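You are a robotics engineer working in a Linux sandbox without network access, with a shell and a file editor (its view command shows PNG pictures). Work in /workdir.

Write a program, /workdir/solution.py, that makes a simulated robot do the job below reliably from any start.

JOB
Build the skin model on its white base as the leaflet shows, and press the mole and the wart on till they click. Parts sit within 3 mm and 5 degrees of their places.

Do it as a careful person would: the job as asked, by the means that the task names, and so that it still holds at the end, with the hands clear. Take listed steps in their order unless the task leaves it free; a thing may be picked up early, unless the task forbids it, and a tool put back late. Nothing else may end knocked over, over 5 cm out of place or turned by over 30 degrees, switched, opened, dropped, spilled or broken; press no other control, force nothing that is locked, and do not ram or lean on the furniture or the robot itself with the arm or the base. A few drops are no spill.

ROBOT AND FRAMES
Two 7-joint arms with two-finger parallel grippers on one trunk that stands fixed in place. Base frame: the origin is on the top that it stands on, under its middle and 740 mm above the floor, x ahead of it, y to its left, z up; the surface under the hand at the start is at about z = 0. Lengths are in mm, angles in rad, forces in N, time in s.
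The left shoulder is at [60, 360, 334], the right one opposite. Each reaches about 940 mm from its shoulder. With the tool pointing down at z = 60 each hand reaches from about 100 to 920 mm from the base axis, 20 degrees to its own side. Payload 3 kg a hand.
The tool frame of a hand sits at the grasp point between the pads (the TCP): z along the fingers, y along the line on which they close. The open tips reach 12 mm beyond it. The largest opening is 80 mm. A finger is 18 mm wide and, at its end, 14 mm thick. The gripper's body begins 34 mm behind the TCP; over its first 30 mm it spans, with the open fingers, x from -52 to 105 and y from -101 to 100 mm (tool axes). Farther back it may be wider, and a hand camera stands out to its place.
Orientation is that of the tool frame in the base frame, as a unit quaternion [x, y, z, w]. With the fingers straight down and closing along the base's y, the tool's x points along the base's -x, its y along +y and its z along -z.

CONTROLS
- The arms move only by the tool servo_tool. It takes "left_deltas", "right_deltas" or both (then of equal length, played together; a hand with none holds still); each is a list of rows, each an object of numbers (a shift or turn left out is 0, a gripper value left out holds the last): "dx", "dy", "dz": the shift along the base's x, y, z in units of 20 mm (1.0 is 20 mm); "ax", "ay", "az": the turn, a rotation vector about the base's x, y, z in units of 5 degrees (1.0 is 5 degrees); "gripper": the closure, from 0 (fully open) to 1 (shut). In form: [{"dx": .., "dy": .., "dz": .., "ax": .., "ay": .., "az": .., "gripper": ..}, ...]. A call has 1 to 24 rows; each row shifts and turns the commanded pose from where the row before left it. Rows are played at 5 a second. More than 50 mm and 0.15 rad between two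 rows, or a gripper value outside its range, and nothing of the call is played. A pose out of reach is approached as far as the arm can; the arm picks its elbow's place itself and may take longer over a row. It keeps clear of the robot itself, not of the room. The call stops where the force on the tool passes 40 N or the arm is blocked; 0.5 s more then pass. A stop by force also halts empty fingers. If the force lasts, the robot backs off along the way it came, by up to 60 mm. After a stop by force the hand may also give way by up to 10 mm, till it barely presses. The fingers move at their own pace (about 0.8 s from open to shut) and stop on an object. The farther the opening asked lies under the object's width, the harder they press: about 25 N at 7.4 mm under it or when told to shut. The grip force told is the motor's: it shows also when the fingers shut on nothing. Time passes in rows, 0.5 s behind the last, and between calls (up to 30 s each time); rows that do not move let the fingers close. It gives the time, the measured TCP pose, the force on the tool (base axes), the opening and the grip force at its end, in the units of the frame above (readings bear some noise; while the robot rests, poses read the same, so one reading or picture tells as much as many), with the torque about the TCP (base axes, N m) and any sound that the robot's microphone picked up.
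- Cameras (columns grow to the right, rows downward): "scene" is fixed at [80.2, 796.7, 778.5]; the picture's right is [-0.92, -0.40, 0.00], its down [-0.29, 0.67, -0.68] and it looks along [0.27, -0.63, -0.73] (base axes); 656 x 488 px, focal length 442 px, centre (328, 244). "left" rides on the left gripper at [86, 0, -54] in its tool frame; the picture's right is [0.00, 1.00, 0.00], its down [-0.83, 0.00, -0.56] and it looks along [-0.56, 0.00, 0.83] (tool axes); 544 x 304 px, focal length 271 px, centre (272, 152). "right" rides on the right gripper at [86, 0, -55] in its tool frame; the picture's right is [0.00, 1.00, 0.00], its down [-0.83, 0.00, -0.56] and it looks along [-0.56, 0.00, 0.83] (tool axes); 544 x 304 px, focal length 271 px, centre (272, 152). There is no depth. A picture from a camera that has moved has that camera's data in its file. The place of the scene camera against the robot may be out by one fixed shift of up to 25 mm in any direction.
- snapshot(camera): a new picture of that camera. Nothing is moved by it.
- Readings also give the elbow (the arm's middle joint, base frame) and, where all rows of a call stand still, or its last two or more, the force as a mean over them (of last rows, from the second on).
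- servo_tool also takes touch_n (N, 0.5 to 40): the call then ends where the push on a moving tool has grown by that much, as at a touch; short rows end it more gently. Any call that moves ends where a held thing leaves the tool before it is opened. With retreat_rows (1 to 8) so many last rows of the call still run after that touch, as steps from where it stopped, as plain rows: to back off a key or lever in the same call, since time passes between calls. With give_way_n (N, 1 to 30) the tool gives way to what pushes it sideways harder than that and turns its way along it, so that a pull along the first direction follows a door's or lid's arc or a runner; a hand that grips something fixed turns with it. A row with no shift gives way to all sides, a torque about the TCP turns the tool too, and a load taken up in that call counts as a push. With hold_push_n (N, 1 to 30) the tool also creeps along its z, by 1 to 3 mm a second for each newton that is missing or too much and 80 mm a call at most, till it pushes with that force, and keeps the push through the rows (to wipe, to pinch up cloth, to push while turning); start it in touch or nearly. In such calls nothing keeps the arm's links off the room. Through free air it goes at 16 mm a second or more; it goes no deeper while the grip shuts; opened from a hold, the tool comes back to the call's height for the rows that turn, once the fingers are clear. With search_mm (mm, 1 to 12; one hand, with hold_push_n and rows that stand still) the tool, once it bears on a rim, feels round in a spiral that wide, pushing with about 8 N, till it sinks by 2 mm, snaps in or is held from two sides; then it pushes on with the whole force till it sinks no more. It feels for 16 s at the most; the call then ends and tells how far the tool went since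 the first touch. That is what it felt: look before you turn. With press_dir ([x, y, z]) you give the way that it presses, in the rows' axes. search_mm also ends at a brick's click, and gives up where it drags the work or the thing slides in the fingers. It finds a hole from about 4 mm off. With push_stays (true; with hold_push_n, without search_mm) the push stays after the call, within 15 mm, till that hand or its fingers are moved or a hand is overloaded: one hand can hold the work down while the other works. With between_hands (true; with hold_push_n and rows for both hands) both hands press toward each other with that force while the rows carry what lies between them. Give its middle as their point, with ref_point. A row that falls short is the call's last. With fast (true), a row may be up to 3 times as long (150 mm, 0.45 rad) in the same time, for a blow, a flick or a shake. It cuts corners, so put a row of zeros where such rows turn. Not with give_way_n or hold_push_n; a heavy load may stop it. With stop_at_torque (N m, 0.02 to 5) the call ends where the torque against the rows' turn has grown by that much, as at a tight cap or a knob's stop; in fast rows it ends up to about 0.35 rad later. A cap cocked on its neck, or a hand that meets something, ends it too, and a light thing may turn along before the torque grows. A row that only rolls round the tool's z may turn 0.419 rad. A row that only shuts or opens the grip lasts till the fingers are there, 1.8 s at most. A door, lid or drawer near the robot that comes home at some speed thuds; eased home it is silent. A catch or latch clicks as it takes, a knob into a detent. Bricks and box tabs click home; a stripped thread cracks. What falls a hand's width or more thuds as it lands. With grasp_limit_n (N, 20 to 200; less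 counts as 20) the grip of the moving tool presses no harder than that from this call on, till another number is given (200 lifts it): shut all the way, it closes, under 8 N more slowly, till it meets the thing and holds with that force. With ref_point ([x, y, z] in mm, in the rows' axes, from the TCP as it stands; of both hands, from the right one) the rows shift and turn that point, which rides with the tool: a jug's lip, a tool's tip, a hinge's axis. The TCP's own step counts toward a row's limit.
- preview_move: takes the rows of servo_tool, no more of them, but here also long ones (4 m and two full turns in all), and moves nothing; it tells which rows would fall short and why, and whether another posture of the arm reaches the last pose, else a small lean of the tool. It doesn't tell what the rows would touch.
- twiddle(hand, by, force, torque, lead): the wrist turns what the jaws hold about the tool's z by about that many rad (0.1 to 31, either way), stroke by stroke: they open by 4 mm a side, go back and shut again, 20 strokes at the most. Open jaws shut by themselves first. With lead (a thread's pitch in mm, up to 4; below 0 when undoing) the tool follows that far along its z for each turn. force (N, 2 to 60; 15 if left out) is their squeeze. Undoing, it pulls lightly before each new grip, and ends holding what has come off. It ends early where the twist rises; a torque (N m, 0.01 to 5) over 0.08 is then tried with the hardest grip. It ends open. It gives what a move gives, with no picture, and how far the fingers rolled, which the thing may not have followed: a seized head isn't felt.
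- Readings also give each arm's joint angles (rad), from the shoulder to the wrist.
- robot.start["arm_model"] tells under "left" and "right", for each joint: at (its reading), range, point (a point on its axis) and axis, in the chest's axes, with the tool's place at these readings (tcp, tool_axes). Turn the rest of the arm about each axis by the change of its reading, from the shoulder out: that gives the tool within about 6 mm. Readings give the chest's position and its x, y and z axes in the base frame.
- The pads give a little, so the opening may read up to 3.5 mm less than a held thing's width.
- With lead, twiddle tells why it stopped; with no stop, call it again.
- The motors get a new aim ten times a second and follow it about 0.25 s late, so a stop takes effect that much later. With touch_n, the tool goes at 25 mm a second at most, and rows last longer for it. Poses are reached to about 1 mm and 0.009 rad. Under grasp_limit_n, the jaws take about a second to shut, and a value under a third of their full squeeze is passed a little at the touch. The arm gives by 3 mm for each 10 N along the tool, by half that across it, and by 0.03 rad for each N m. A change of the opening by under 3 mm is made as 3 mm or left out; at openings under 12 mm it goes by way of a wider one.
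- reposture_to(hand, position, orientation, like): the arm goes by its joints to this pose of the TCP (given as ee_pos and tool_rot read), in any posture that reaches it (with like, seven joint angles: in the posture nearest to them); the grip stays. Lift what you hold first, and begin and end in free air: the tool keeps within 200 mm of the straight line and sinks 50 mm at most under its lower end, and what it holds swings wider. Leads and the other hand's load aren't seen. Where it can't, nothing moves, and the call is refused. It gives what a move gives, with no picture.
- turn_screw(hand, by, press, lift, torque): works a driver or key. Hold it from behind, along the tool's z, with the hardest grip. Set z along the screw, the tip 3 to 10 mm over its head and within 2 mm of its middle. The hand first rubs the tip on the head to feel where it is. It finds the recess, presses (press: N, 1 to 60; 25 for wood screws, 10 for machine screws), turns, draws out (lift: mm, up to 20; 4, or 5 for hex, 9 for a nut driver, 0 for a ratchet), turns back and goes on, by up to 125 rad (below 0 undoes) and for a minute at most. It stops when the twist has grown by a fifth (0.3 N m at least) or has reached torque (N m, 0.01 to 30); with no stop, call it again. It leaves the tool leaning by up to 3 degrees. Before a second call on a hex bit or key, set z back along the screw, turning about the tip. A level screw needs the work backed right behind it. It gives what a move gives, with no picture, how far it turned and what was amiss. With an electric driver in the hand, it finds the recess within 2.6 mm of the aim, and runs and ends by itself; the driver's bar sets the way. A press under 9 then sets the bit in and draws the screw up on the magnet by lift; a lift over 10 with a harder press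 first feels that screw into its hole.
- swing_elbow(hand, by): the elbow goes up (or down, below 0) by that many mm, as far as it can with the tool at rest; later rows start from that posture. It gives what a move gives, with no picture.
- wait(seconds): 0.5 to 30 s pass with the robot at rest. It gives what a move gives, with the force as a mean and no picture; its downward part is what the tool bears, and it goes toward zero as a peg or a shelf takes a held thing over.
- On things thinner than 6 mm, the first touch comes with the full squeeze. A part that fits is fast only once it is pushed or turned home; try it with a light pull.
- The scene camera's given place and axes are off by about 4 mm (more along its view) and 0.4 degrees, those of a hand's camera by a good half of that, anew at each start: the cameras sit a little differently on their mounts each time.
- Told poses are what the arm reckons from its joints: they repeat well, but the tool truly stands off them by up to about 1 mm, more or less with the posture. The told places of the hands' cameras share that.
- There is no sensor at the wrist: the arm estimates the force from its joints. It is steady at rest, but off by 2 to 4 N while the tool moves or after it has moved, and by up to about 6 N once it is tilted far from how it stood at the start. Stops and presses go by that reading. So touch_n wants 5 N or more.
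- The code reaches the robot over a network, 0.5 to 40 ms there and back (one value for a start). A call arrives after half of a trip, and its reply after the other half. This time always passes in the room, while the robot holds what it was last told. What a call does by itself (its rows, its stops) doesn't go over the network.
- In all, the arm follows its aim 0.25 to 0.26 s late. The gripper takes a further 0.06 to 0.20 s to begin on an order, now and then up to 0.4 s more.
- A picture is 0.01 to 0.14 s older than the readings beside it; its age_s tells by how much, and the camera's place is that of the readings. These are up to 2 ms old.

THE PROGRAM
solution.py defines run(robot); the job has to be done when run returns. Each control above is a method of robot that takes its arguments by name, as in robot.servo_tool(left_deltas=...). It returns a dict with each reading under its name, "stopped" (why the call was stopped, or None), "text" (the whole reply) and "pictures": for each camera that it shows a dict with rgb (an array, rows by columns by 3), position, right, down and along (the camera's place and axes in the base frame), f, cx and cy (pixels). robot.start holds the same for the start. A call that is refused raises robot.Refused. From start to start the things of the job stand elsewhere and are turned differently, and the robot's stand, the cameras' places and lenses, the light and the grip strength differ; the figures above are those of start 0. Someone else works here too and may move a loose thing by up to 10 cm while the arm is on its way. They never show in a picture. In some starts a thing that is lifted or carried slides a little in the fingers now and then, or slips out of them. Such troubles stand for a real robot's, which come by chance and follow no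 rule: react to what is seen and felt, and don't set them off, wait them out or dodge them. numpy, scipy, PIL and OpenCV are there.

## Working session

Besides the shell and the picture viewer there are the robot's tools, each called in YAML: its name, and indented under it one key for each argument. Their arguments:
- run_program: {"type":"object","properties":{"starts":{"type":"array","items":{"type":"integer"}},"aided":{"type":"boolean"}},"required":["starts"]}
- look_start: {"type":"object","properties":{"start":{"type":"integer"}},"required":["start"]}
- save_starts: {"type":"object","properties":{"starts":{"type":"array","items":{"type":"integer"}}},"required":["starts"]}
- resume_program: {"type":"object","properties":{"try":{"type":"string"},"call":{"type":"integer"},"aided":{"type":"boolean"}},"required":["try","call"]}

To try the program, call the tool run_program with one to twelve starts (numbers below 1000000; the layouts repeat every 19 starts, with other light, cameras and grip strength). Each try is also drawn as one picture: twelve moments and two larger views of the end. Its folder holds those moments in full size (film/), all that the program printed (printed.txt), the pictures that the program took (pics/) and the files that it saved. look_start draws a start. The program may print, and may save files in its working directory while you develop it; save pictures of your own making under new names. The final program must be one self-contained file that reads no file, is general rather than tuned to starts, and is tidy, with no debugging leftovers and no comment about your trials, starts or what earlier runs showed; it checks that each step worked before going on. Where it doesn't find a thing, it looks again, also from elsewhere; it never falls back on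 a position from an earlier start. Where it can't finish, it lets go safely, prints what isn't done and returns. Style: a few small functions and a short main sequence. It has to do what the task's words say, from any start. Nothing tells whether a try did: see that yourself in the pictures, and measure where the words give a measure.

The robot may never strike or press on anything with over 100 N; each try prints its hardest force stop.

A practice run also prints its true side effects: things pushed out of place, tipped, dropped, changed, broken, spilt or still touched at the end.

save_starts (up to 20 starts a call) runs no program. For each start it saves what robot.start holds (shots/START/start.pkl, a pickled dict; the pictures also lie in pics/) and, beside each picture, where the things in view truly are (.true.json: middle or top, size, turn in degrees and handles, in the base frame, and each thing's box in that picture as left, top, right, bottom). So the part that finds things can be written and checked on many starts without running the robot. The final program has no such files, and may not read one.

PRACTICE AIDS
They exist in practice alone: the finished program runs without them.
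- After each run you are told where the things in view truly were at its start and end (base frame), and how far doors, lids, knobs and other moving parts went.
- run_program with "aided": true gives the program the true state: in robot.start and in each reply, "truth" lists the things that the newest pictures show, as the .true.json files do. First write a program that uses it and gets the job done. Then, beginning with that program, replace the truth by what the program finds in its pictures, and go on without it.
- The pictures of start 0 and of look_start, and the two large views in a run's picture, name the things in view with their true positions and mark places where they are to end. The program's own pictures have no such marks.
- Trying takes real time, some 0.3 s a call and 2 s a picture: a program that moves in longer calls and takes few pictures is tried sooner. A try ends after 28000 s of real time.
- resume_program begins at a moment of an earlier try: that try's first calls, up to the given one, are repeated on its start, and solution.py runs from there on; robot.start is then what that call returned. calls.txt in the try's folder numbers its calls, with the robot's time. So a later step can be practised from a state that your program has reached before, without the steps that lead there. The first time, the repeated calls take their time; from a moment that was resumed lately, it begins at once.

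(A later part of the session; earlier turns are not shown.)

```bash
cd /workdir && cat src/e_see.py src/f_plan.py
```

```text
# ---------------------------------------------------------------- seeing

# log(red / green), log(blue / green) and log brightness, each less the table's
COLOURS = [('table', 0, 0, -0.1), ('white', 0.17, -0.15, 0.1), ('beige', 0.23, -0.28, 0.1), ('black', 0.13, -0.1, -1.1),
           ('brown', 0.32, -0.16, -0.9), ('brown', 0.52, -0.36, -1.2), ('yellow', 0.36, -0.95, -0.1), ('yellow', 0.3, -0.62, 0.05),
           ('orange', 0.52, -0.52, -0.2), ('pink', 0.56, -0.06, 0), ('pink', 0.68, -0.1, -0.7), ('purple', 0.42, 0.26, -0.35),
           ('teal', -0.5, -0.09, -0.4), ('red', 1.15, -0.16, -0.6), ('blue', -0.07, 0.4, -0.5)]
# how far a pose may be off: along x, y and z, and about them
FLAT, SEATED, ASKEW, SLIDING = (40, 40, 0, 0, 0, 30), (10, 10, 0.5, 1, 1, 10), (20, 20, 10, 8, 8, 20), (0.1, 0.3, 0.5, 0, 0.3, 0)


def name_colours(image):
    """The name of each pixel's colour. The coolest of the widespread colours is the table's."""
    red, green, blue = np.log(cv2.GaussianBlur(image, (0, 0), 0.7) + 3).transpose(2, 0, 1)
    tints = np.dstack([red - green, blue - green, (red + green + blue) / 3])
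    table = np.median(tints[np.abs(red - blue - np.percentile(red - blue, 12)) < 0.02], 0)
    for _ in range(2):
        table = np.median(tints[norm((tints - table)[..., :2], axis=2) < 0.08], 0)
    known = np.float32([colour[1:] for colour in COLOURS]) * (1, 1, 0.2)
    return np.array([colour[0] for colour in COLOURS])[((known ** 2).sum(1) - 2 * ((tints - table) * (1, 1, 0.2)) @ known.T).argmin(2)]


def hidden(eye, points, boxes):
    """Which points lie behind one of the boxes, seen from the eye."""
    poses, halves = inv([at for at, _ in boxes]), np.array([half - (0.6, 0.6, 2.8) for _, half in boxes])[:, None]
    start = apply(poses, eye[None])
    ends = (np.array([-halves, halves]) - start) / (apply(poses, points) - start + 1e-9)
    return (np.maximum(ends.min(0).max(2), 0) < np.minimum(ends.max(0).min(2), 1)).any(0)


class View:
    """A picture from a hand's camera."""

    def __init__(self, arm, picture):
        self.arm, self.told = arm, camera_pose(picture)
        self.focal, self.centre = picture['f'], np.array([picture['cx'], picture['cy']]) - 0.5
        self.image = cv2.GaussianBlur(np.float32(picture['rgb']), (0, 0), 0.7)
        self.colours, self.masks = name_colours(self.image), {}
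        half, tools = arm.reading('finger_gap') / 2, (arm.pose, arm.pose @ frame(turn=180 * Z))
        self.fingers = [solid((-12, half + inner, top), (12, half + outer, tip), tool)
                        for inner, outer, top, tip in ((-0.6, 17, -14, 14), (5, 34, -50, -2)) for tool in tools]

    @property
    def pose(self):
        return self.told @ self.arm.mount

    def mask(self, colours):
        if colours not in self.masks:
            self.masks[colours] = cv2.GaussianBlur(np.float32(np.isin(self.colours, colours.split())), (0, 0), 0.7)
        return self.masks[colours]

    def pixels(self, points):
        local = apply(inv(self.pose), points)
        return self.centre + self.focal * local[..., :2] / np.maximum(local[..., 2:], 1)

    def at_height(self, pixel, height):
        ray = self.pose[:3, :3] @ np.r_[pixel - self.centre, self.focal]
        return self.pose[:3, 3] + np.multiply.outer(height - self.pose[2, 3], ray) / min(ray[2], -1)

    def shows(self, points, thing=None):
        """Which points are in the picture, with no finger and no other thing before them."""
        shown = (np.abs(self.pixels(points) - self.centre) < self.centre - 3).all(1)
        shown[shown] = ~hidden(self.pose[:3, 3], points[shown], self.fingers + self.arm.cell.boxes(but=thing))
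        return shown

    def outline(self, thing, pose, edges, rim_only=False):
        """The edge samples that should show: their points, and steps of one pixel that lead outward across them."""
        points, along, *faces = moved(pose, edges).swapaxes(0, 1)
        sight = unit(self.pose[:3, 3] - points)
        least, most = np.sort((faces * sight).sum(2), 0)
        smooth, across = ~along.any(1), np.cross(along, sight)
        sharp = (norm(across, axis=1) > 0.3) & ((least * most < 0) | (least > 0.15) & (not rim_only))
        across = np.where(smooth[:, None], faces[0], unit(across) * np.copysign(1, (across * sum(faces)).sum(1, keepdims=True)))
        keep = sharp | smooth & (np.abs(least) < 0.1) & (np.abs(edges[:, 2]).max(1) < 1)
        keep[keep] = self.shows(points[keep], thing)
        points, across = points[keep], across[keep]
        return points, across / norm(self.pixels(points + across) - self.pixels(points), axis=1, keepdims=True)

    def profiles(self, image, points, steps, offsets):
        """The image's values along the steps, at these offsets from the points."""
        pixels = np.float32(self.pixels(points[:, None] + steps[:, None] * np.array(offsets)[:, None]))
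        values = cv2.remap(image, pixels, None, cv2.INTER_LINEAR, borderMode=cv2.BORDER_REPLICATE) if len(points) else pixels[..., 0]
        return np.atleast_3d(values)

    def measure(self, points, steps, reach, colours=None):
        """By how many steps each edge lies off, and how clear it is. With colours, the edge is where those end."""
        offsets = np.arange(-reach - 1, reach + 1.1, 0.5)
        values = self.profiles(self.mask(colours) if colours else self.image, points, steps, offsets)
        drop, offsets = values[:, :-4] - values[:, 4:], offsets[2:-2]
        strength = np.maximum(drop[..., 0], 0) * 2 if colours else norm(drop, axis=2) / 25
        best = (strength * np.exp(-(offsets / reach) ** 2)).argmax(1)
        peak = strength ** 4 * (np.abs(offsets - offsets[best, None]) < 1.6) + 1e-12
        return peak @ offsets / peak.sum(1), np.minimum(strength[np.arange(len(best)), best], 1)


def camera_pose(picture):
    turn = Rotation.from_matrix(np.transpose([picture['right'], picture['down'], picture['along']]))
    return frame(picture['position'], turn.as_rotvec(degrees=True))


def middle(thing, pose):
    return apply(pose, thing.shape[:, 0]).mean(0)


def rates(axes, points, steps):
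    """By how many steps the points move as the axes shift by a mm or turn by a degree."""
    arms, steps = apply(inv(axes), points), steps @ axes[:3, :3] / (steps ** 2).sum(1, keepdims=True)
    return np.c_[steps, np.radians(np.cross(arms, steps))]


def fit(views, thing, pose, reaches, by_colour=False, freedom=FLAT, axes=None, mount=(0,) * 6):
    """Moves a pose, along and about the axes, till the thing's edges lie on the pictures'. With mount, the camera's seat moves too."""
    axes, scale, total = frame(middle(thing, pose)) if axes is None else axes, np.r_[freedom, mount], np.zeros(12)
    edges = thing.shape if by_colour or thing.marks is None else np.vstack([thing.shape, thing.marks])
    for reach in reaches:
        rows = []
        for view in views:
            points, steps = view.outline(thing, pose, edges, by_colour)
            offsets, clear = view.measure(points, steps, reach, by_colour and thing.colours)
            rows.append(np.c_[rates(axes, points, steps), -rates(view.pose, points, steps), offsets, clear ** 2 * 100 / (len(points) + 50)])
        rows, step = np.vstack(rows), np.zeros(12)
        slopes, offsets = rows[:, :12] * scale, rows[:, 12]
        for tolerance in np.array([1, 0.5, 0.25, 0.15]) * reach:
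            weighted = slopes.T * rows[:, 13] / (1 + ((offsets - slopes @ step) / tolerance) ** 2)
            step = np.linalg.solve(weighted @ slopes + np.eye(12), weighted @ offsets - total)
        total += step
        shift, turn, camera_shift, camera_turn = (step * scale).reshape(4, 3)
        pose = axes @ frame(shift, turn) @ inv(axes) @ pose
        views[0].arm.mount = views[0].arm.mount @ frame(camera_shift, camera_turn)
    return pose


def filling(view, thing, pose, colours):
    """How much each point of the thing's near side has one of these colours, and the share of that side that is in sight."""
    points, along, normals, _ = moved(pose, thing.shape).swapaxes(0, 1)
    points = points[~along.any(1) & ((unit(view.pose[:3, 3] - points) * normals).sum(1) > 0.4)]
    shown = view.shows(points, thing)
    return view.profiles(view.mask(colours), points[shown], 0 * points[shown], [0]).ravel(), shown.sum() / max(1, len(shown))


def likeness(views, thing, pose):
    """The share of the thing's outline at which its colour ends, less where little has that colour within; and how much of it the views show."""
    rims = []
    for view in views:
        points, steps = view.outline(thing, pose, thing.shape, True)
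        own, table = (view.profiles(view.mask(colours), points, steps, (-2.5, -1, 1.5, 3))[..., 0] for colours in (thing.colours, 'table'))
        rims.append((own[:, :2].max(1) - own[:, 2:].min(1) > 0.4) | (table[:, 2:].max(1) - table[:, :2].min(1) > 0.6))
    fills, seen = zip(*(filling(view, thing, pose, thing.colours) for view in views))
    rims, fills = np.concatenate(rims), np.concatenate(fills)
    return (rims.mean() * min(1, fills.mean() / 0.6), sum(seen)) if len(rims) and len(fills) else (0, 0)


def sharpness(view, thing, pose):
    """The share of the thing's outline that lies on an edge in the picture."""
    offsets, clear = view.measure(*view.outline(thing, pose, thing.shape, True), 2)
    return np.minimum(2 * clear, np.abs(offsets) < 1.3).sum() / max(1, len(clear))


def marked(view, thing, pose):
    """How much speaks for the thing's marks and its relief being where this pose puts them."""
    evidence = 0 if thing.marks is None else (view.measure(*view.outline(thing, pose, thing.marks), 1.5)[1] - 0.6).sum()
    if thing.relief is not None:
        points = apply(pose, thing.relief)
        points = points[view.shows(points, thing) & ~hidden(view.pose[:3, 3], points, [(pose @ thing.solids[0][0], thing.solids[0][1])])]
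        evidence += 2 * (0.5 - view.profiles(view.mask(thing.colours + ' table'), points, 0 * points, [0])).sum()
    return evidence


def refine(views, thing, pose, freedom, axes=None):
    return fit(views, thing, fit(views, thing, pose, (12, 6, 3), True, freedom, axes), (3, 2, 1.5), False, freedom, axes)


def shown_at(views, thing, pose, unseen=False):
    """Whether each view that has this pose in sight shows the thing there: by its whole outline, or by much of it with no table within."""
    verdicts = []
    for view in views:
        (table, seen), sharp = filling(view, thing, pose, 'table'), sharpness(view, thing, pose)
        if seen > 0.2:
            verdicts.append(sharp > 0.8 or table.mean() < 0.15 and max(likeness([view], thing, pose)[0], sharp) > 0.4)
    return min(verdicts, default=unseen)


# ---------------------------------------------------------------- choosing arms and grips

Option = namedtuple('Option', 'cost grip posture')  # the posture is that from which the hand goes in
Way = namedtuple('Way', 'cost arm grip spread start target end drop final')  # start and end are the postures over the two ends
TO_LEAVE = 8  # by how much the fingers open beyond the part's width to let it go; to take it, by the way's spread


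def headroom(cell, part, pose):
    """How far the part has to go straight up to come free from this pose."""
    x, y, _ = np.abs(apply(inv(cell.things['base'].pose), middle(part, pose)[None])[0])
    return part.travel + max(0, (part.place - pose)[2, 3]) if x < 105 and y < 50 else part.lift


def options(arm, part, grips, pose, rise, spread, drops=0):
    """For each kind of grip, the best one that the arm can reach on the part at this pose; the cheapest kinds first."""
    tools, hands = pose @ np.array([grip.pose for grip in grips]), np.array([hand_balls(grip.width + spread) for grip in grips])
    postures, costs = arm.reach(lane(tools, rise, drops), hands, {part: pose})
    costs, best = costs + [grip.cost / 2 for grip in grips], {}
    for i in np.argsort(costs)[:np.isfinite(costs).sum()]:
        best.setdefault(grips[i].kind, Option(costs[i], grips[i], postures[i]))
    return best


def free_spots(cell, part, stance):
    """Poses in which the part could have this stance on the table, clear of everything."""
    stance = frame(-middle(part, stance) * (1, 1, 0)) @ stance
    spots = np.array([frame((x, y, 0), yaw * Z) for x, y, yaw in grid(range(250, 551, 50), range(-450, 451, 50), range(0, 360, 45))])
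    outline = np.c_[apply(stance, part.hull)[::3, :2], np.full((len(part.hull[::3]), 2), (45, 40))]
    spots = spots[cell.room(placed(spots, outline), {part: None}) > 1]
    return spots[np.argsort(norm(spots[:, :2, 3] - (part.pose[:2, 3] + (400, 0)) / 2, axis=1) + cell.random.uniform(0, 300, len(spots)))[:100]] @ stance


def free_holes(cell, part):
    """Poses in which a hair could stand: turned any way, in its follicle or on the rest."""
    base, rest = cell.things['base'].pose, cell.things['rest'].pose
    seats = [base @ part.place] + [rest @ seat for seat in part.seats if rest is not None]
    free = [seat for seat in seats if cell.room(placed(seat[None], balls(1, [0], [0], [50])), {part: None}) > 0]
    return np.array([seat @ frame(turn=yaw * Z) for seat in free for yaw in range(0, 360, 15)])


def clear_of_table(pose, grips):
    """The grips in which the hand stays above the table with the part at this pose, the cheapest first."""
    hands = placed(pose @ np.reshape([grip.pose for grip in grips], (-1, 4, 4)), hand_balls(40))
    return sorted((grip for grip, hand in zip(grips, hands) if (hand[:, 2] - hand[:, 3]).min() > 1), key=lambda grip: grip.cost)


def stages(cell, part):
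    """Sets of poses in which the part could be set down on its way, the best first. With each, the grips that lead on to a better one."""
    sets = [free_holes(cell, part)] if part.stances[0][2, 2] < 0.5 else []
    sets += [free_spots(cell, part, stance) for stance in part.stances if stance[2, 2] > part.pose[2, 2] - 0.5]
    better = []
    for spots in filter(len, sets):
        yield spots, clear_of_table(spots[0], better)
        better = better + clear_of_table(spots[0], part.grips + part.turning * is_flat(part, spots[0]))


def stage_costs(arm, part, spots, choices, spread, in_holes=False):
    """For each spot, the best of the first few options: its cost, the option and its posture."""
    choices = list(choices)[:600 // len(spots)]
    tools = (spots[:, None] @ np.array([choice.grip.pose for choice in choices])).reshape(-1, 4, 4)
    hands = np.tile([hand_balls(choice.grip.width + spread) for choice in choices], (len(spots), 1, 1))
    postures, costs = arm.reach(lane(tools, part.lift, [choice.grip.drop * in_holes for choice in choices] * len(spots)), hands, {part: None})
    costs = costs.reshape(len(spots), -1) + [choice.cost for choice in choices]
    best = costs.argmin(1)
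    return costs.min(1), [choices[i] for i in best], postures.reshape(len(spots), -1, 7)[np.arange(len(spots)), best]


def relays(part, ups, onwards, spread, spots):
    """Ways to set the part down at one of the spots, such that an arm can take it on from there by one of its onward options."""
    grips = {grip.kind: grip for grip in clear_of_table(spots[0], part.grips + part.turning)[::-1]}
    downs = {arm: [up._replace(grip=grips[kind]) for kind, up in ups[arm].items() if kind in grips] for arm in ups}
    if any(downs.values()) and any(onwards.values()):
        onward = np.min([stage_costs(arm, part, spots, choices, 18)[0] for arm, choices in onwards.items() if choices], 0)
        in_holes = not is_flat(part, spots[0])
        for arm in (arm for arm in downs if downs[arm]):
            costs, best, postures = stage_costs(arm, part, raised(spots, 1), downs[arm], TO_LEAVE, in_holes)
            i = np.argmin(costs + onward)
            up, down = ups[arm][best[i].grip.kind], best[i].grip
            yield Way(costs[i] + onward[i], arm, up.grip, spread, up.posture, spots[i] @ down.pose @ inv(up.grip.pose), postures[i], down.drop * in_holes, False)


def ways(cell, part, spread):
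    grips, drops = part.grips + part.turning * part.upset, [grip.drop for grip in part.grips]
    ups = {arm: options(arm, part, grips, part.pose, headroom(cell, part, part.pose), spread) for arm in cell.arms}
    homes = {arm: options(arm, part, part.grips, arm.base @ part.place, part.travel, TO_LEAVE, drops) for arm in cell.arms}
    found = [Way(up.cost + home.cost, arm, up.grip, spread, up.posture, arm.base @ part.place @ home.grip.pose @ inv(up.grip.pose), home.posture, up.grip.drop, True)
             for arm in cell.arms for kind, up in ups[arm].items() if (home := homes[arm].get(kind))]
    for spots, turning in [] if any(way.cost < 9 for way in found) else stages(cell, part):
        onwards = {arm: [Option(0, grip, None) for grip in turning] or homes[arm].values() for arm in cell.arms}
        found += [way for way in relays(part, ups, onwards, spread, spots) if way.cost < np.inf]
        if found:
            break
    return found


def choose(cell, part):
    """The best way to bring the part to its place, or at least nearer to it; None where no grip reaches it."""
    for cell.effort, spread in (0, 18), (25, 18), (25, 7):
        found = ways(cell, part, spread)
        cell.effort = 0
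        if found:
            return min(found, key=lambda way: way.cost)
    return None


def openings(cell, part):
    """Shifts by which the part can slide, those that lead most into the open first."""
    body, centre, found = dots(apply(part.pose, part.shape[::3, 0]) + 3 * Z), middle(part, part.pose) * (1, 1, 0), []
    for heading, length in grid(range(0, 360, 15), (50, 110)):
        shift = length * frame(turn=heading * Z)[:3, 0]
        if cell.room(body + dots(np.linspace(0.1 * shift, shift, 10))[:, None], {part: None}).min() > 0:
            space = cell.room(dots(centre + shift + np.outer((45, 120), Z))[:, None], {part: None}).sum()
            found.append((space - norm(centre + shift - 400 * X) / 4 + cell.random.uniform(0, 15), shift))
    return [shift for _, shift in sorted(found, key=lambda entry: -entry[0])]


def choose_drag(cell, part):
    """An arm, its posture and the tool pose with which the shut fingers can draw the part along by its top, and the shift."""
    points, along, normals, _ = moved(part.pose, part.shape).swapaxes(0, 1)
    tops = cell.random.permutation(points[~along.any(1) & (normals[:, 2] > 0.9)])[:12]
    tools = np.array([touching(aimed(top, heading, tilt), top) for top in tops for heading, tilt in grid(range(0, 360, 15), (0, 20, 40))])
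    for shift in openings(cell, part)[:12] if len(tops) else []:
        poses = [*lane(frame(shift) @ tools, 25)[::-1], frame(shift / 2) @ tools, *lane(tools, 25)]
        postures, costs = zip(*(arm.reach(poses, hand_balls(0), {part: None}) for arm in cell.arms))
        costs = costs + norm(tools[:, :2, 3] - points.mean(0)[:2] - shift[:2] / 5, axis=1) / 15 + 8 * tools[:, 2, 2]
        side, best = np.unravel_index(costs.argmin(), costs.shape)
        if costs[side, best] < np.inf:
            return cell.arms[side], postures[side][best], tools[best], shift
    raise Trouble(f'no hand gets at the {part.name}')
```

```bash
cd /workdir && cat src/g_find.py src/h_track.py dev/z_dbg.py dev/butter.py dev/brief.sh
```

```text
# ---------------------------------------------------------------- finding things

def viewpoints(arm, point, distance, thing=None):
    """Postures from which the camera has the point in sight, with their costs and headings."""
    headings, tilts, extra = grid(np.arange(0, 360, 30) + arm.cell.random.uniform(0, 30), (-15, 0, 20), (0, 70)).T
    tools = np.array([aimed(point, heading, tilt) @ frame(-arm.lens[:3, 3] - (distance + more) * arm.lens[:3, 2])
                      for heading, tilt, more in zip(headings, tilts, extra)])
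    postures, costs = arm.reach([tools], arm.outline(), need=12)
    costs += extra / 35 + np.abs(tilts - (-15 if thing and thing.upset else 10)) / 30  # a fallen part's stance shows best from low down
    return postures, costs + 6 * hidden(point, (tools @ arm.lens)[:, :3, 3], arm.cell.boxes(but=thing)), headings


def look_round(arms, point, distance, count, thing=None):
    """Views of the point from several sides, by the arm that gets there best."""
    options = {arm: viewpoints(arm, point, distance, thing) for arm in arms}
    arm = min(arms, key=lambda arm: np.minimum(np.sort(options[arm][1])[:6], 20).sum())
    (postures, costs, headings), views = options[arm], []
    while len(views) < count and costs.min() < np.inf:
        best = costs.argmin()
        costs[best] = np.inf
        with suppress(NoWay):
            arm.travel(postures[best])
            views.append(arm.look())
            nearness = np.cos(np.radians(headings - headings[best]))
            costs += np.where(nearness > 0, 4, 1) * nearness ** 2
    return views


def spun(thing, pose):
    """The pose at each of the turns on the spot that look different."""
    centre = pose[:3, 3] if abs(pose[2, 2]) > 0.9 else middle(thing, pose)
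    alike_all_round = thing.axis is not None and abs(pose[2, :3] @ thing.axis) > 0.9
    return [pose] if alike_all_round else [frame(centre, yaw * Z) @ frame(-centre) @ pose for yaw in range(0, 360, 30)]


def patches(view, thing):
    """The area and a middle pixel of each patch of the thing's colour. Unless it is upset, only of those with the table round them."""
    mask = cv2.morphologyEx(np.uint8(view.mask(thing.colours) > 0.5), cv2.MORPH_OPEN, np.ones((3, 3)))
    count, labels, stats, centres = cv2.connectedComponentsWithStats(mask)
    around = (cv2.dilate(np.uint16(labels), np.ones((15, 15))) * (1 - mask)).ravel()
    free = (np.bincount(around, view.mask('table').ravel() - 0.25, count) > 0) | (thing.name == 'tub') | thing.upset
    return [(stats[i, 4], centres[i]) for i in range(1, count) if free[i] and stats[i, 4] > 25]


def agreed_point(views, view, pixel, thing):
    """The point on a pixel's ray at which the other views show the thing's colour most."""
    points = view.at_height(pixel, np.arange(3, 130, 2))
    votes = sum(other.profiles(cv2.GaussianBlur(other.mask(thing.colours), (0, 0), 3), points, 0 * points, [0]).ravel() * other.shows(points, thing)
                for other in views if other is not view)
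    return np.average(points, 0, (votes + 1e-3) ** 8 * np.ones(len(points)))


def resting_points(cell, view, pixel, thing, height):
    """The points on a pixel's ray that lie at this height above the table, or, if the thing is upset, above a flat top."""
    yield view.at_height(pixel, height)
    for at, half in cell.boxes(but=thing) if thing.upset else []:
        point = view.at_height(pixel, at[2, 3] + half[2] + height)
        if at[2, 2] > 0.999 and (np.abs(apply(inv(at), point[None])[0]) < half + 5)[:2].all():
            yield point


def on_patches(cell, views, view, thing):
    """Poses that put the thing on a patch of its colour and of about its size: flat on something, or, if it is upset, askew as well."""
    for area, pixel in patches(view, thing):
        askew = [frame(agreed_point(views, view, pixel, thing), (2, 2, 0))] if thing.upset else []
        for stance in thing.stances if thing.upset else thing.stances[:1]:
            inner = middle(thing, stance)
            for at in [frame(point) for point in resting_points(cell, view, pixel, thing, inner[2])] + askew:
                pose, (x, y, _) = at @ frame(-inner) @ stance, at[:3, 3]
                full = cv2.contourArea(cv2.convexHull(np.float32(view.pixels(apply(pose, thing.shape[::5, 0])))))
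                if 0.2 * full < area < 2 * full and -50 < x < 800 and abs(y) < 900 and view.shows(at[None, :3, 3], thing)[0]:
                    yield from spun(thing, pose)


def guesses(cell, views, thing):
    """Poses to start from: in its seats, stuck above its goal, or free."""
    if thing.name == 'leaflet':
        return [frame((x, y, 0), -90 * Z) for x, y in grid((560, 630, 700), range(-400, 401, 100))]
    rest = cell.things['rest'].pose
    seats = [] if rest is None else [pose for seat in thing.seats for pose in spun(thing, rest @ seat)]
    stuck = [] if thing.goal is None else [raised(thing.goal, height) for height in (0, 7, 14, 21)]
    core = dots(0.4 * thing.hull.mean(0) + 0.6 * thing.hull)
    free = [pose for view in views for pose in on_patches(cell, views, view, thing) if cell.room(placed(pose[None], core), {thing: None}) > 0]
    return seats + stuck + free


def is_flat(thing, pose):
    """Whether the pose has the tilt of one of the thing's stances."""
    heights = np.sort(apply(np.array([pose, *thing.stances]), thing.shape[:, 0])[..., 2])
    return thing.name == 'leaflet' or bool(np.ptp(heights[1:] - heights[0], axis=1).min() < 0.3)


def leeway(thing, pose):
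    if is_flat(thing, pose) and (thing.upset or apply(pose, thing.hull)[:, 2].min() < 3):
        return FLAT
    return ASKEW if thing.upset else SEATED


def distinct(thing, poses):
    """The poses without those that are much like an earlier one."""
    kept = {True: [], False: []}
    for pose in poses:
        group = kept[is_flat(thing, pose)]
        if not any(norm(pose[:3, 3] - old[:3, 3]) < 6 and np.abs(pose - old)[:3, :3].max() < 0.2 for old in group):
            group.append(pose)
    return kept[True] + kept[False]


def merit(views, thing, pose):
    details = np.mean([sharpness(view, thing, pose) + marked(view, thing, pose) / 100 for view in views])
    adrift = abs(views[0].arm.cell.room(dots(apply(pose, thing.shape[:, 0]))[None], {thing: None})[0])  # sunk in the table, or in mid-air
    return details + likeness(views, thing, pose)[0] + 0.1 * is_flat(thing, pose) - 0.05 * min(adrift, 4) * thing.upset


def best_pose(cell, views, thing, starts, enough):
    """Of the poses that the starts lead to, that in which the views show the thing best; None if none is good enough."""
    twins = [middle(twin, twin.pose) for twin in cell.parts if twin is not thing and twin.colours == thing.colours and twin.pose is not None]
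    found = []
    for start in distinct(thing, starts):
        near = [view for view in views if view.shows(apply(start, thing.shape[::7, 0]), thing).mean() > 0.05]
        if near:
            pose = fit(near, thing, start, (50, 25, 12, 6, 3) if thing.name == 'leaflet' else (10, 5, 3), True, leeway(thing, start))
            if all(norm(middle(thing, pose) - twin) > 15 for twin in twins):
                share, seen = likeness(near, thing, pose)
                found.append((share * seen / (seen + 0.3), pose))
    found.sort(key=lambda entry: -entry[0])
    find.score=found[0][0] if found else 0; find.n=len(found)  #DBG
    good = [pose for score, pose in found if score > max(enough, found[0][0] - (0.4 if thing.upset else 0.2))]
    rivals = [refine(views, thing, pose, leeway(thing, pose)) for pose in distinct(thing, good)]
    find.all=rivals  #DBG
    return max(rivals, key=lambda pose: merit(views, thing, pose), default=None)


def find(cell, views, thing, enough=0.5):
    return best_pose(cell, views, thing, guesses(cell, views, thing), enough)


def calibrate(views, base):
    """Finds how the camera sits on the hand, and where that hand has the base."""
    pose = fit(views, base, base.pose, (12, 8, 5), True, mount=(3, 3, 3, 0.5, 0.5, 0.5))
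    return fit(views, base, pose, (4, 3, 2, 2), freedom=(40, 40, 0.5, 0.1, 0.1, 30), mount=(3, 3, 3, 0.5, 0.5, 0.5))


# ---------------------------------------------------------------- keeping track of the table

LOOKOUTS = ((160, 580, 0), (500, 560, 0), (700, 480, 90), (470, 130, 0), (200, 130, 0))


def overview(cell):
    return [view for arm in cell.arms for x, y, z in LOOKOUTS for view in look_round([arm], np.array([x, y * arm.outward, z]), 470, 1)]


def find_all(cell, views, things, rounds=3):
    """Finds the things, with a new round of views while one is missing."""
    for attempt in range(rounds):
        if attempt and any(thing.pose is None for thing in things):
            views += overview(cell)
        for thing in things:
            thing.pose = find(cell, views, thing) if thing.pose is None else thing.pose


def gauge(arm, base):
    """Has the arm measure the base and its own camera. Returns the views."""
    views = []
    for _ in range(3):
        views += look_round([arm], base.pose[:3, 3] + 30 * Z, 260, 5, base)
        arm.mount = UPRIGHT
        arm.base = calibrate(views, base) if views else base.pose
        if likeness(views, base, arm.base)[0] > 0.6:
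            return views
    raise Trouble(f'the {arm.side} camera does not show the base')


def survey(cell):
    leaflet, tub, base, rest = (cell.things[name] for name in ('leaflet', 'tub', 'base', 'rest'))
    for arm in cell.arms:
        x, y, z = arm.pose[:3, 3]
        arm.go(aimed((min(x, 440), y, max(z, 310)), 0), 30)
    cell.floor = 280
    views = overview(cell)
    find_all(cell, views, [leaflet, base])
    if base.pose is None or leaflet.pose is None:
        raise Trouble('the base or the leaflet is not to be seen')
    cell.floor = 150
    for arm in cell.arms[::-1]:
        views += gauge(arm, base)
        base.pose = arm.base
    find_all(cell, views, [tub, rest], 2)
    if rest.pose is not None:
        views += look_round(cell.arms, rest.pose[:3, 3] + 30 * Z, 280, 2, rest)
        rest.pose = best_pose(cell, views, rest, spun(rest, rest.pose), 0)
    find_all(cell, views, cell.parts)
    cell.floor = 0


def notice(cell, views):
    """Follows the loose things that someone has moved."""
    for thing in [cell.things['rest']] + cell.parts:
        if thing.goal is None and thing.pose is not None and not thing.upset and not shown_at(views, thing, thing.pose):
            pose = find(cell, views, thing, 0.7)
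            if pose is not None and norm(pose[:3, 3] - thing.pose[:3, 3]) < 140:
                thing.pose = pose


def inspect(cell, part):
    """Measures the part's pose in close views; tells whether it is there."""
    part.near = middle(part, part.pose)
    views = look_round(cell.arms, part.near, 150 + 0.6 * np.ptp(part.hull, axis=0).max(), 4 if part.upset or part.goal is not None and 'hair' in part.name else 2, part)
    notice(cell, views)
    starts = spun(part, part.pose) if part.goal is None else [part.goal, part.pose]
    pose = best_pose(cell, views, part, starts + (guesses(cell, views, part) if part.upset else []), 0.35)
    part.pose = part.pose if pose is None else pose
    return pose is not None and len(views) > 1 and norm(middle(part, pose) - part.near) < 50 and shown_at(views, part, pose)


def locate(cell, part):
    """Makes sure where the part is. Where it isn't as thought, looks for it near by and then everywhere."""
    for attempt in range(5):
        part.upset |= attempt > 1
        if attempt or part.pose is None:
            views = overview(cell) if attempt > 2 or part.near is None else look_round(cell.arms, part.near, 330, 3, part)
            notice(cell, views)
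            pose = find(cell, views, part)
            part.pose = part.pose if pose is None else pose
        if part.pose is not None and inspect(cell, part):
            return
    raise Lost(f'the {part.name} is not to be found')


def confirm(arm, part):
    """The part's pose by a picture from where the hand is."""
    views = [arm.look()]
    pose = fit(views, part, part.pose, (6, 3, 2), freedom=(1, 1, 0, 0, 0, 1))
    if not shown_at(views, part, pose, unseen=True) or np.abs(apply(pose - part.pose, part.hull)).max() > 6:
        raise Trouble(f'the {part.name} has moved')
    return pose


def seen_hold(arm):
    """The pose in the tool frame in which the camera shows the held part."""
    closing = np.degrees(np.arctan2(-arm.pose[0, 1], arm.pose[1, 1]))
    return inv(arm.pose) @ refine([arm.look()], arm.load, arm.pose @ arm.first_hold, SLIDING, frame(arm.pose[:3, 3], closing * Z))


def check_hold(arm):
    """Makes sure that the part is in the fingers, and allows for how it has slid since it was taken."""
    if arm.reading('finger_gap') < 2.5:
        raise Trouble(f'the {arm.load.name} is not in the fingers')
    arm.hold = seen_hold(arm) @ inv(arm.first_seen) @ arm.first_hold

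import pickle,sys,time,traceback
np.set_printoptions(suppress=True,precision=1,linewidth=200)
LOG=[]; TR=[[]]; CELL=[None]; DBG=[]
def say(*a): DBG.append('%4.0f #%d c%d '%(CELL[0].now['t'],len(LOG)-1,NC[0])+' '.join(str(x) for x in a))
NC=[0]
_call=Cell.call
def call(s,control,**k):
    CELL[0]=s
    try: r=_call(s,control,**k)
    except s.robot.Refused as e: say('refused',control,str(e)[:80]); raise
    finally: NC[0]+=1
    if r.get('truth'): TR[0]=r['truth']
    if r.get('heard'): say('heard',r['heard'])
    if r.get('stopped'): say('stop',sys._getframe(3).f_code.co_name,r['stopped'][:110],[ (a.pose[:3,3],a.reading('force')) for a in s.arms if a.side+'_deltas' in k or k.get('hand')==a.side])
    return r
Cell.call=call
def look(arm):
    r=arm.cell.call('snapshot',camera=arm.side); f=sys._getframe(1); names=[]
    while f and f.f_code.co_name not in('run','_run'): names.append(f.f_code.co_name); part=f.f_locals.get('part'); f=f.f_back
    LOG.append(dict(tag=' '.join(n for n in names if n not in('wrap','<listcomp>','look_round')),part=CUR[0],hand=arm.side,pic=r['pictures'][arm.side],pose=arm.pose,truth=r.get('truth'),gap=float(arm.reading('finger_gap')),hold=arm.hold if arm.load else None,q=arm.joints,
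        things={n:t.pose for n,t in arm.cell.things.items()},goals={n:t.goal for n,t in arm.cell.things.items()},mounts=[a.mount for a in arm.cell.arms],bases=[a.base for a in arm.cell.arms]))
    return View(arm,r['pictures'][arm.side])
Arm.look=look; CUR=['']
def terr(th,pose,truth=None):
    c=[t for t in truth or TR[0] if t['name'] in TN and th.name in TN[t['name']]]
    if not c or pose is None: return '-'
    t=min(c,key=lambda t:norm(t['centre']-middle(th,pose))); T=true_pose(t)
    d=apply(pose,(th.hull.min(0)+th.hull.max(0))[None]/2)[0]-t['centre']; y=change(T,pose)[1][2] if t['tilt']<20 else 0
    if th.name in('base','rest','leaflet'): d=(pose@inv(T)@np.r_[t['centre'],1])[:3]-t['centre']
    if th.name in('artery','vein'): y=(np.degrees(np.arctan2(pose[1,1],pose[0,1])-np.arctan2(T[1,1],T[0,1]))+90)%180-90
    if th.name in('mole','wart','tub'): y=0
    return 'err %s tilt %s/%.0f'%(np.r_[d,y],t['tilt'],np.degrees(np.arccos(np.clip(pose[2,2],-1,1))))
def hook(name,after):
    f=globals()[name]
    def wrap(*a,**k):
        try: r=f(*a,**k)
        except Trouble as e: say('TROUBLE in',name,e); raise
        after(r,*a); return r
    globals()[name]=wrap
tl=lambda T:np.degrees(np.arccos(np.clip(-T[2,2],-1,1)))*np.sign(T[2,0])
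def _survey(r,cell):
    seen=list({(t['name'],tuple(t['centre'])):t for l in LOG for t in l['truth'] or []}.values())
    for n,t in cell.things.items():
        if n!='wall': say('survey',n,None if t.pose is None else t.pose[:3,3],terr(t,t.pose,seen))
    for a in cell.arms: say('gauge',a.side,terr(cell.things['base'],a.base,seen),'mount',*change(UPRIGHT,a.mount))
hook('survey',_survey)
hook('inspect',lambda r,cell,p:say('inspect',p.name,r,'%.2f'%find.score,middle(p,p.pose),*(['up',p.pose[2,:3]] if p.upset else []),terr(p,p.pose),*(('off goal',*change(p.goal,p.pose)) if p.goal is not None else ())))
hook('confirm',lambda r,arm,p:say('  confirm',terr(p,r)))
hook('check_hold',lambda r,arm:say('  hold',terr(arm.load,arm.pose@arm.hold),'gap',arm.reading('finger_gap'),'slid',*change(arm.first_hold,arm.hold)))
hook('choose_drag',lambda r,cell,p:say('DRAG',p.name,r[0].side,r[2][:3,3],'tilt %d'%tl(r[2]),r[3]))
hook('choose',lambda w,cell,p:say('choose',p.name,None) if w is None else say('choose',p.name,w.arm.side,'%.1f'%w.cost,w.grip.pose[:3,3],'tilt %d>%d'%(tl(p.pose@w.grip.pose),tl(w.target@w.grip.pose)),'tight'*(w.spread<10),'' if w.final else 'RELAY %s up %s'%(w.target[:3,3],w.target[2,:3])))
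hook('lower',lambda r,arm,seat,*a:say('  lower',r,'%.1f'%(arm.pose[2,3]-seat),arm.reading('force')))
hook('press',lambda r,arm:say('  press',arm.cell.clicked,arm.reading('force'),'grip',arm.reading('gripper_force')))
for n in ('pick','put','locate'): hook(n,lambda *a:0)
_install=install
def install(cell,part): CUR[0]=part.name; _install(cell,part); say('DONE',part.name)
_run=run
def run(robot):
    t0=time.process_time()
    try: _run(robot)
    except Exception: print(traceback.format_exc()[-600:])
    finally:
        say('end cpu %.0f'%(time.process_time()-t0)); open('dbg.txt','w').write('\n'.join(DBG)+'\n'); [pickle.dump(LOG[i:i+60],open('log%03d.pkl'%i,'wb')) for i in range(0,len(LOG),60)]

# development only: drop parts on purpose
DROPPED={}; _put=put; BR=[None]
def put(way,part):
    arm=way.arm
    if BR[0] is None: BR[0]=np.random.default_rng(int(abs(arm.cell.robot.start['left_ee_pos'][0])*10)+SEED)
    rng=BR[0]
    if way.final and any(k in part.name for k in DROP) and DROPPED.get(part.name,0)<TIMES and sys._getframe(1).f_code.co_name!='let_go':
        DROPPED[part.name]=DROPPED.get(part.name,0)+1; part.goal=way.target; R=arm.route(way.end); R=np.vstack([np.linspace(a,b,3+int(20*np.abs(a-b).max())) for a,b in zip(R,R[1:])])
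        k=int(np.clip(rng.uniform(-.25,1.0),0,.98)*(len(R)-1))
        if k: arm.travel(R[k])
        P=arm.forward(R[k:k+2])[0]; d=unit((P[1]-P[0])[:3,3])*rng.uniform(0,1.0); row=dict(dx=d[0],dy=d[1],dz=max(0,d[2]),ax=rng.normal(0,.4),ay=rng.normal(0,.4),az=rng.normal(0,.4))
        say('BUTTER',part.name,(arm.pose@arm.hold)[:3,3])
        arm.servo([dict(row,gripper=max(0,1-(way.grip.width+14)/80))]+[row]*2); arm.servo([{}]*2)
        raise Trouble('the held thing left the tool (on purpose)')
    _put(way,part)
_install2=install
def print(*a): pass
def install(cell,part):
    try: _install2(cell,part)
    except Trouble as e:
        say('FAILED',part.name,e)
        if part.name in('fat','dermis','skin'): raise
#!/bin/bash
# brief.sh run [pattern]: the main lines of a run's log
grep -vE "survey|gauge|  confirm|  hold|TROUBLE in (put|pick|locate)|  lower True|stop sink|DONE|heard .*snap" /workdir/runs/$1/dbg.txt | grep -E "${2:-.}" | sed -E 's/ +/ /g; s/\[ /[/g; s/ \]/]/g; s/\.([] ])/\1/g; s/-0([] ])/0\1/g; s/ c[0-9]+ / /; s/^ ?[0-9]+ //' | cut -c1-${3:-135} | awk '{k=$2 $3 $4 $5; if(k!=p2||k!~/TROUBLE|inspect/||n<2)print; n=(k==p2)?n+1:0; p2=p1; p1=k}'
```

```bash
cd /workdir && dev/brief.sh 027_start13 "follicle|hair|TROUBLE|DRAG|stop|lower|refused" 150
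```

```text
#71 inspect left follicle True 0.79 [281.9 -208.6 17] err [-0.6 -0.1 0 0.1] tilt 0/0
#71 choose left follicle left 5.8 [0 0 38] tilt 24>24 
#78 inspect left follicle True 0.86 [272.6 -9.8 74.9] err [0 0.2 -0.1 -1.6] tilt 0/0 off goal [0.3 -0.5 0] [0 0.1 -0.3]
#89 inspect right follicle True 0.82 [279.6 345.5 17] err [0.3 0.5 0 -0.4] tilt 0/0
#89 choose right follicle right 3.9 [0 0 38] tilt 0>0 
#96 inspect right follicle True 0.82 [272.1 -89.9 74.3] err [0.5 0.3 -0.7 -4.4] tilt 0/1 off goal [-0.4 -0.3 -0.7] [-0.1 0.9 -5.4]
#96 choose right follicle None
#96 TROUBLE in choose_drag no hand gets at the right follicle
#98 inspect right follicle True 0.77 [272.2 -90.5 74.3] err [0.6 -0.5 -0.6 -1.4] tilt 0/1 off goal [-0.3 -1.3 -0.7] [-1.2 0.8 -2.4]
#100 inspect left follicle True 0.80 [272.8 -9.8 74.7] err [0.2 0.2 -0.3 -1.5] tilt 0/0 off goal [0.6 -0.5 -0.2] [-0.2 -0.2 -0.2]
#113 inspect left hair True 0.78 [356.6 -456.7 56.8] err [0.8 0.5 -0.4 1.5] tilt 2/1
#113 choose left hair right 4.9 [4 0 77] tilt -12>-12 
#122 inspect left hair True 0.88 [272.1 -12.6 114.6] err [0.1 0.2 -0.5 1.9] tilt 0/1 off goal [0.5 -0.8 0.5] [-0.1 -0.7 0.8]
#124 inspect right hair True 0.74 [368.4 -416.6 56.1] err [1.5 -2.6 -0.8 0.2] tilt 2/2
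#124 choose right hair left 3.9 [4 0 77] tilt -14>-11 
#129 lower False 40.0 [-1.8 1.1 0.8]
#130 lower False 39.5 [-2.8 -0.3 1.2]
#131 lower False 40.0 [-3.5 0.8 1.7]
#132 lower False 39.3 [-2.1 0.9 -0.1]
#133 lower False 39.2 [-0.5 1 -0.4]
#134 lower False 38.5 [-2 1.4 0.2]
#135 lower False 38.6 [-2.1 -0.2 -0.6]
#136 lower False 38.5 [-1.9 -0.1 -0.5]
#137 lower False 37.4 [-2.6 0.2 0.5]
#138 lower False 36.2 [-1.4 0.1 -1.2]
#141 inspect right hair False 0.42 [371.7 -417.9 56.1] err [32.4 -2.8 36.2 0] tilt 61/4
#146 inspect right hair False 0.10 [371.7 -417.9 56.1] err [32.4 -2.8 36.2 0] tilt 61/4
#153 inspect right hair True 0.92 [333.7 -412.9 22.9] up [-0.8 -0.4 0.5] err [-0.5 0.2 0 0] tilt 61/61
#153 choose right hair right 7.8 [0 0 48] tilt -16>45 RELAY [369.7 -417.5 8] up [0 0 1]
#158 lower False 15.3 [0.9 0.5 1.8]
#159 lower False 15.0 [0.3 0.4 1.4]
#160 lower False 14.9 [0.5 0.5 1.9]
#161 lower False 14.9 [1.3 0.2 2]
#166 inspect right hair True 0.79 [367.8 -415 56.7] up [0 0 1] err [-0.2 0.5 -0.4 -0.9] tilt 1/1
#166 choose right hair right 4.4 [4 0 77] tilt 22>23 
#175 inspect right hair True 0.70 [271 -92.6 114.6] err [0 0.2 -0.7 -0.1] tilt 4/4 off goal [0.9 1.7 0.7] [2.8 -2.5 -0.2]
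#198 inspect left hair True 0.73 [272 -12.6 114.3] err [0 0.1 -0.8 0.3] tilt 1/1 off goal [0 -0.4 0.2] [0.5 -0.1 -0.7]
#202 inspect right hair True 0.72 [270.6 -92.8 114.2] err [-0.5 0 -1 -2.1] tilt 4/3 off goal [0.1 1 0.3] [2.3 -1.9 -2.1]
```

```bash
cd /workdir && dev/brief.sh 027_start16 "artery|hair|TROUBLE|DRAG|stop|lower|refused" 150; echo; dev/brief.sh 027_start11 "follicle|TROUBLE|DRAG|stop|lower|refused" 150
```

```text
#49 inspect artery True 0.84 [330.2 63.8 19.2] err [0.2 -1.2 -0.8 0.9] tilt 9/1
#49 choose artery right 9.6 [-1.9 19 8.8] tilt 27>23 
#54 inspect artery True 0.85 [330.4 64.3 18.7] err [0.4 -0.7 -1.3 0.3] tilt 9/0
#54 choose artery left 9.9 [0 -10 9] tilt 45>44 
#61 inspect artery True 0.69 [236.4 319.6 46.9] err [0.4 -0.4 -1.1 1] tilt 7/1 off goal [2.3 0.6 -0.6] [-0.1 -0.6 1]
#72 inspect artery True 0.83 [236 319.6 46.5] err [0 -0.4 -1.5 -0.1] tilt 7/0 off goal [1.9 0.5 -1] [-0.1 -0.4 -0.1]
#156 inspect left hair True 0.73 [343.7 -72.5 56.2] err [0.8 0.5 -1.1 8.5] tilt 3/4
#156 choose left hair left 8.1 [4 0 77] tilt 3>0 RELAY [341.3 -78.9 8] up [0 0 1]
#161 lower False 22.6 [0 -1.4 -0.3]
#163 inspect left hair False 0.23 [339.2 -79.6 57.1] err [-7.8 -49 0 -135.7] tilt 3/0
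#168 inspect left hair True 0.72 [294.9 -80.8 3.2] err [16.2 7.8 -4.8 0] tilt 97/90
#168 choose left hair right 12.4 [0 11.9 54] tilt -11>78 RELAY [339.7 -75.6 8] up [0 0 1]
#175 inspect left hair False 0.83 [377.7 -89.3 3.2] err [0.2 0.4 0.2 0] tilt 90/90
#180 inspect left hair True 0.83 [375.9 -88.9 3.2] err [-1.5 0.8 0.2 0] tilt 90/90
#180 choose left hair right 13.2 [0 10.4 46] tilt 0>90 RELAY [339.7 -75.6 8] up [0 0 1]
#182 TROUBLE in confirm the left hair has moved
#184 inspect left hair False 0.84 [304 -148.5 3.2] err [0.2 -1.9 0.2 0] tilt 90/90
#189 inspect left hair True 0.83 [303.5 -146.6 3.2] err [-0.4 0 0.2 0] tilt 90/90
#189 choose left hair left 12.3 [0 13 38] tilt -23>66 RELAY [336.1 -65.5 8] up [0 0 1]
#194 lower False 17.5 [1.8 4.6 1.9]
#195 lower False 17.2 [1.3 3.5 3.3]
#196 lower False 17.2 [0.9 4.2 2.8]
#199 inspect left hair True 0.71 [334.4 -61.7 56.1] err [0.5 -0.9 -1 1] tilt 2/3
#199 choose left hair left 8.1 [0 0 48] tilt 42>44 
#208 inspect left hair True 0.86 [222.1 336.2 114.4] err [0.5 0 -0.8 1.3] tilt 2/2 off goal [0.3 1.2 0.9] [2.2 -0.7 4.3]
#210 inspect right hair True 0.79 [338.5 -20.5 54.9] err [0.4 0.8 -2.3 1.9] tilt 2/2
#210 choose right hair right 3.2 [4 0 77] tilt -2>0 
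#219 inspect right hair True 0.86 [222.5 255.1 114.3] err [0.6 -1.1 -0.9 2.1] tilt 1/0 off goal [0.1 -1.5 0.6] [0.5 -0.2 0.5]
#237 inspect left hair True 0.79 [220.5 335 114.3] err [-0.3 -0.2 -1.1 -0.6] tilt 5/4 off goal [0.6 1.1 0.9] [3.4 -2.9 2.4]
#241 inspect right hair True 0.86 [222.3 255.5 114.5] err [0.6 -0.7 -0.7 5.6] tilt 1/2 off goal [1 -0.6 0.8] [1.1 -1.5 3]

#61 inspect left follicle True 0.84 [382 -33.6 17] err [-0.3 -0.1 0 -0.2] tilt 0/0
#61 choose left follicle left 5.3 [0 -1.5 22] tilt 0>0 RELAY [400 -150 0] up [0 0 1]
#63 TROUBLE in confirm the left follicle has moved
#65 inspect left follicle False 0.82 [368.1 -92.5 17] err [-0.2 -0.1 0 0.3] tilt 0/0
#70 inspect left follicle True 0.85 [368.4 -92.6 17] err [0.1 -0.1 0 0.2] tilt 0/0
#70 choose left follicle right 4.5 [0 0 38] tilt 0>0 
#77 inspect left follicle True 0.74 [272.7 90.1 75] err [1.1 0.1 0 -0.3] tilt 0/1 off goal [0.8 0.7 0] [0.7 0 0.4]
#88 inspect right follicle True 0.78 [245.1 206.3 17] err [-0.1 -0.3 0 0.1] tilt 0/0
#88 choose right follicle right 2.8 [0 0 38] tilt 0>0 
#95 inspect right follicle True 0.75 [272.1 9.9 75] err [-0.5 -0.3 0 4.7] tilt 0/1 off goal [-0.4 0.5 0] [1.2 0.8 4.4]
#95 choose right follicle None
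#95 TROUBLE in choose_drag no hand gets at the right follicle
#97 inspect right follicle True 0.77 [272.5 10 74.7] err [-0.2 0 -0.3 -1.1] tilt 0/1 off goal [0.2 0.7 -0.3] [1.3 0 -1.3]
#99 inspect left follicle True 0.87 [272.2 90.2 74.7] err [0.6 0.2 -0.3 1] tilt 0/1 off goal [0.3 0.9 -0.3] [1.2 0 1.7]
```

```bash
cd /workdir && grep -E "#(12[2-9]|13[0-9]|14[01]) " runs/027_start13/dbg.txt | sed -E 's/ +/ /g' | cut -c1-210 | head -70
```

```text
 737 #122 c474 inspect left hair True 0.88 [272.1 -12.6 114.6] err [ 0.1 0.2 -0.5 1.9] tilt 0/1 off goal [ 0.5 -0.8 0.5] [-0.1 -0.7 0.8]
 737 #122 c474 DONE left hair
 754 #124 c484 inspect right hair True 0.74 [ 368.4 -416.6 56.1] err [ 1.5 -2.6 -0.8 0.2] tilt 2/2
 754 #124 c484 choose right hair left 3.9 [ 4. 0. 77.] tilt -14>-11 
 762 #125 c487 confirm err [ 1.8 -1.7 -0.8 -0.1] tilt 2/2
 763 #126 c489 confirm err [ 2.1 -2.5 -0.8 -0.5] tilt 2/2
 769 #127 c493 confirm err [ 1.9 -2. -0.8 -0.6] tilt 2/2
 781 #129 c502 hold err [-0.8 -2.6 -1.1 -2.5] tilt 4/0 gap 5.3 slid [ 0.3 -0.2 0.2] [0. 0.2 0. ]
 787 #129 c506 stop sink stopped in row 4 (left hand): the force on the tool changed by as much as was asked; the commanded pose now li [(array([271.7, -93.5, 181.8]), array([-1.8, 1.1, 0.8]))]
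 787 #129 c506 lower False 40.0 [-1.8 1.1 0.8]
 789 #130 c509 hold err [-0.1 -3.2 -1.3 -2.4] tilt 4/0 gap 5.3 slid [0.3 0. 0.2] [-0. 0.2 -0. ]
 794 #130 c512 stop sink stopped in row 4 (left hand): the force on the tool changed by as much as was asked; the commanded pose now li [(array([271.6, -93.8, 181.3]), array([-2.8, -0.3, 1.2]))]
 794 #130 c512 lower False 39.5 [-2.8 -0.3 1.2]
 796 #131 c515 hold err [-0.5 -3.9 -0.3 -1.4] tilt 5/0 gap 5.3 slid [-0.1 -0.1 -0.1] [-0. -0.1 -0. ]
 801 #131 c518 stop sink stopped in row 4 (left hand): the force on the tool changed by as much as was asked; the commanded pose now li [(array([273.5, -93.8, 181.4]), array([-3.5, 0.8, 1.7]))]
 801 #131 c518 lower False 40.0 [-3.5 0.8 1.7]
 803 #132 c521 hold err [-0.2 -4.2 -1.1 -0.4] tilt 7/0 gap 5.3 slid [ 0.2 -0.3 0.1] [-0. 0.2 -0. ]
 809 #132 c526 stop sink stopped in row 4 (left hand): the force on the tool changed by as much as was asked; the commanded pose now li [(array([271.1, -94. , 181. ]), array([-2.1, 0.9, -0.1]))]
 809 #132 c526 lower False 39.3 [-2.1 0.9 -0.1]
 811 #133 c529 hold err [-0.7 -4.7 -1.1 0.8] tilt 7/0 gap 5.3 slid [ 0.1 -0.4 -0. ] [-0. 0.1 -0. ]
 818 #133 c534 stop sink stopped in row 4 (left hand): the force on the tool changed by as much as was asked; the commanded pose now li [(array([272.3, -92.9, 180.8]), array([-0.5, 1. , -0.4]))]
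 818 #133 c534 lower False 39.2 [-0.5 1. -0.4]
 820 #134 c537 hold err [ 0. -4.7 -1.2 0.5] tilt 8/0 gap 5.3 slid [ 0.5 -0.4 0.2] [0. 0.3 0. ]
 825 #134 c540 stop sink stopped in row 4 (left hand): the force on the tool changed by as much as was asked; the commanded pose now li [(array([272.6, -95.3, 180.4]), array([-2. , 1.4, 0.2]))]
 825 #134 c540 lower False 38.5 [-2. 1.4 0.2]
 827 #135 c543 hold err [-0.7 -4.7 -0.5 1.5] tilt 9/0 gap 5.3 slid [ 0.1 -1.1 -0. ] [0. 0.1 0. ]
 833 #135 c547 stop sink stopped in row 4 (left hand): the force on the tool changed by as much as was asked; the commanded pose now li [(array([275.4, -91.7, 180.2]), array([-2.1, -0.2, -0.6]))]
 833 #135 c547 lower False 38.6 [-2.1 -0.2 -0.6]
 834 #136 c550 hold err [-0.7 -6.1 -1.4 1.6] tilt 10/0 gap 5.3 slid [ 0.3 -0.6 0.1] [-0. 0.2 0. ]
 841 #136 c555 stop sink stopped in row 4 (left hand): the force on the tool changed by as much as was asked; the commanded pose now li [(array([270.7, -96.2, 180.2]), array([-1.9, -0.1, -0.5]))]
 841 #136 c555 lower False 38.5 [-1.9 -0.1 -0.5]
 843 #137 c558 hold err [ 0.1 -5.7 -1.6 2.7] tilt 11/0 gap 5.3 slid [ 0.4 -0.8 0.2] [-0. 0.3 -0. ]
 848 #137 c561 stop sink stopped in row 5 (left hand): the force on the tool changed by as much as was asked; the commanded pose now li [(array([274.8, -96.1, 179.5]), array([-2.9, 0.2, -0.1]))]
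 850 #137 c562 stop sink stopped in row 4 (left hand): the force on the tool changed by as much as was asked; the commanded pose now li [(array([274.6, -96.5, 179.3]), array([-2.6, 0.2, 0.5]))]
 850 #137 c562 lower False 37.4 [-2.6 0.2 0.5]
 852 #138 c565 hold err [-0.6 -7.5 -1.4 2.7] tilt 14/0 gap 5.3 slid [ 0.1 -0.7 0. ] [0. 0.1 0. ]
 857 #138 c568 stop sink stopped in row 4 (left hand): the force on the tool changed by as much as was asked; the commanded pose now li [(array([270.6, -92. , 178.2]), array([-1.2, 0.4, -0.8]))]
 858 #138 c569 stop sink stopped in row 4 (left hand): the force on the tool changed by as much as was asked; the commanded pose now li [(array([270.9, -91.9, 177.8]), array([-1.4, 0.1, -1.2]))]
 858 #138 c569 lower False 36.2 [-1.4 0.1 -1.2]
 861 #138 c571 TROUBLE in put the right hair does not go in
 868 #139 c577 hold err [ 6.1 -6.1 -0.7 3.7] tilt 15/2 gap 5.3 slid [ 0.1 -0.7 0. ] [-0. 0.1 -0. ]
 878 #139 c581 lower True -1.3 [-1.6 0. 0.2]
 891 #141 c589 inspect right hair False 0.42 [ 371.7 -417.9 56.1] err [32.4 -2.8 36.2 0. ] tilt 61/4
```

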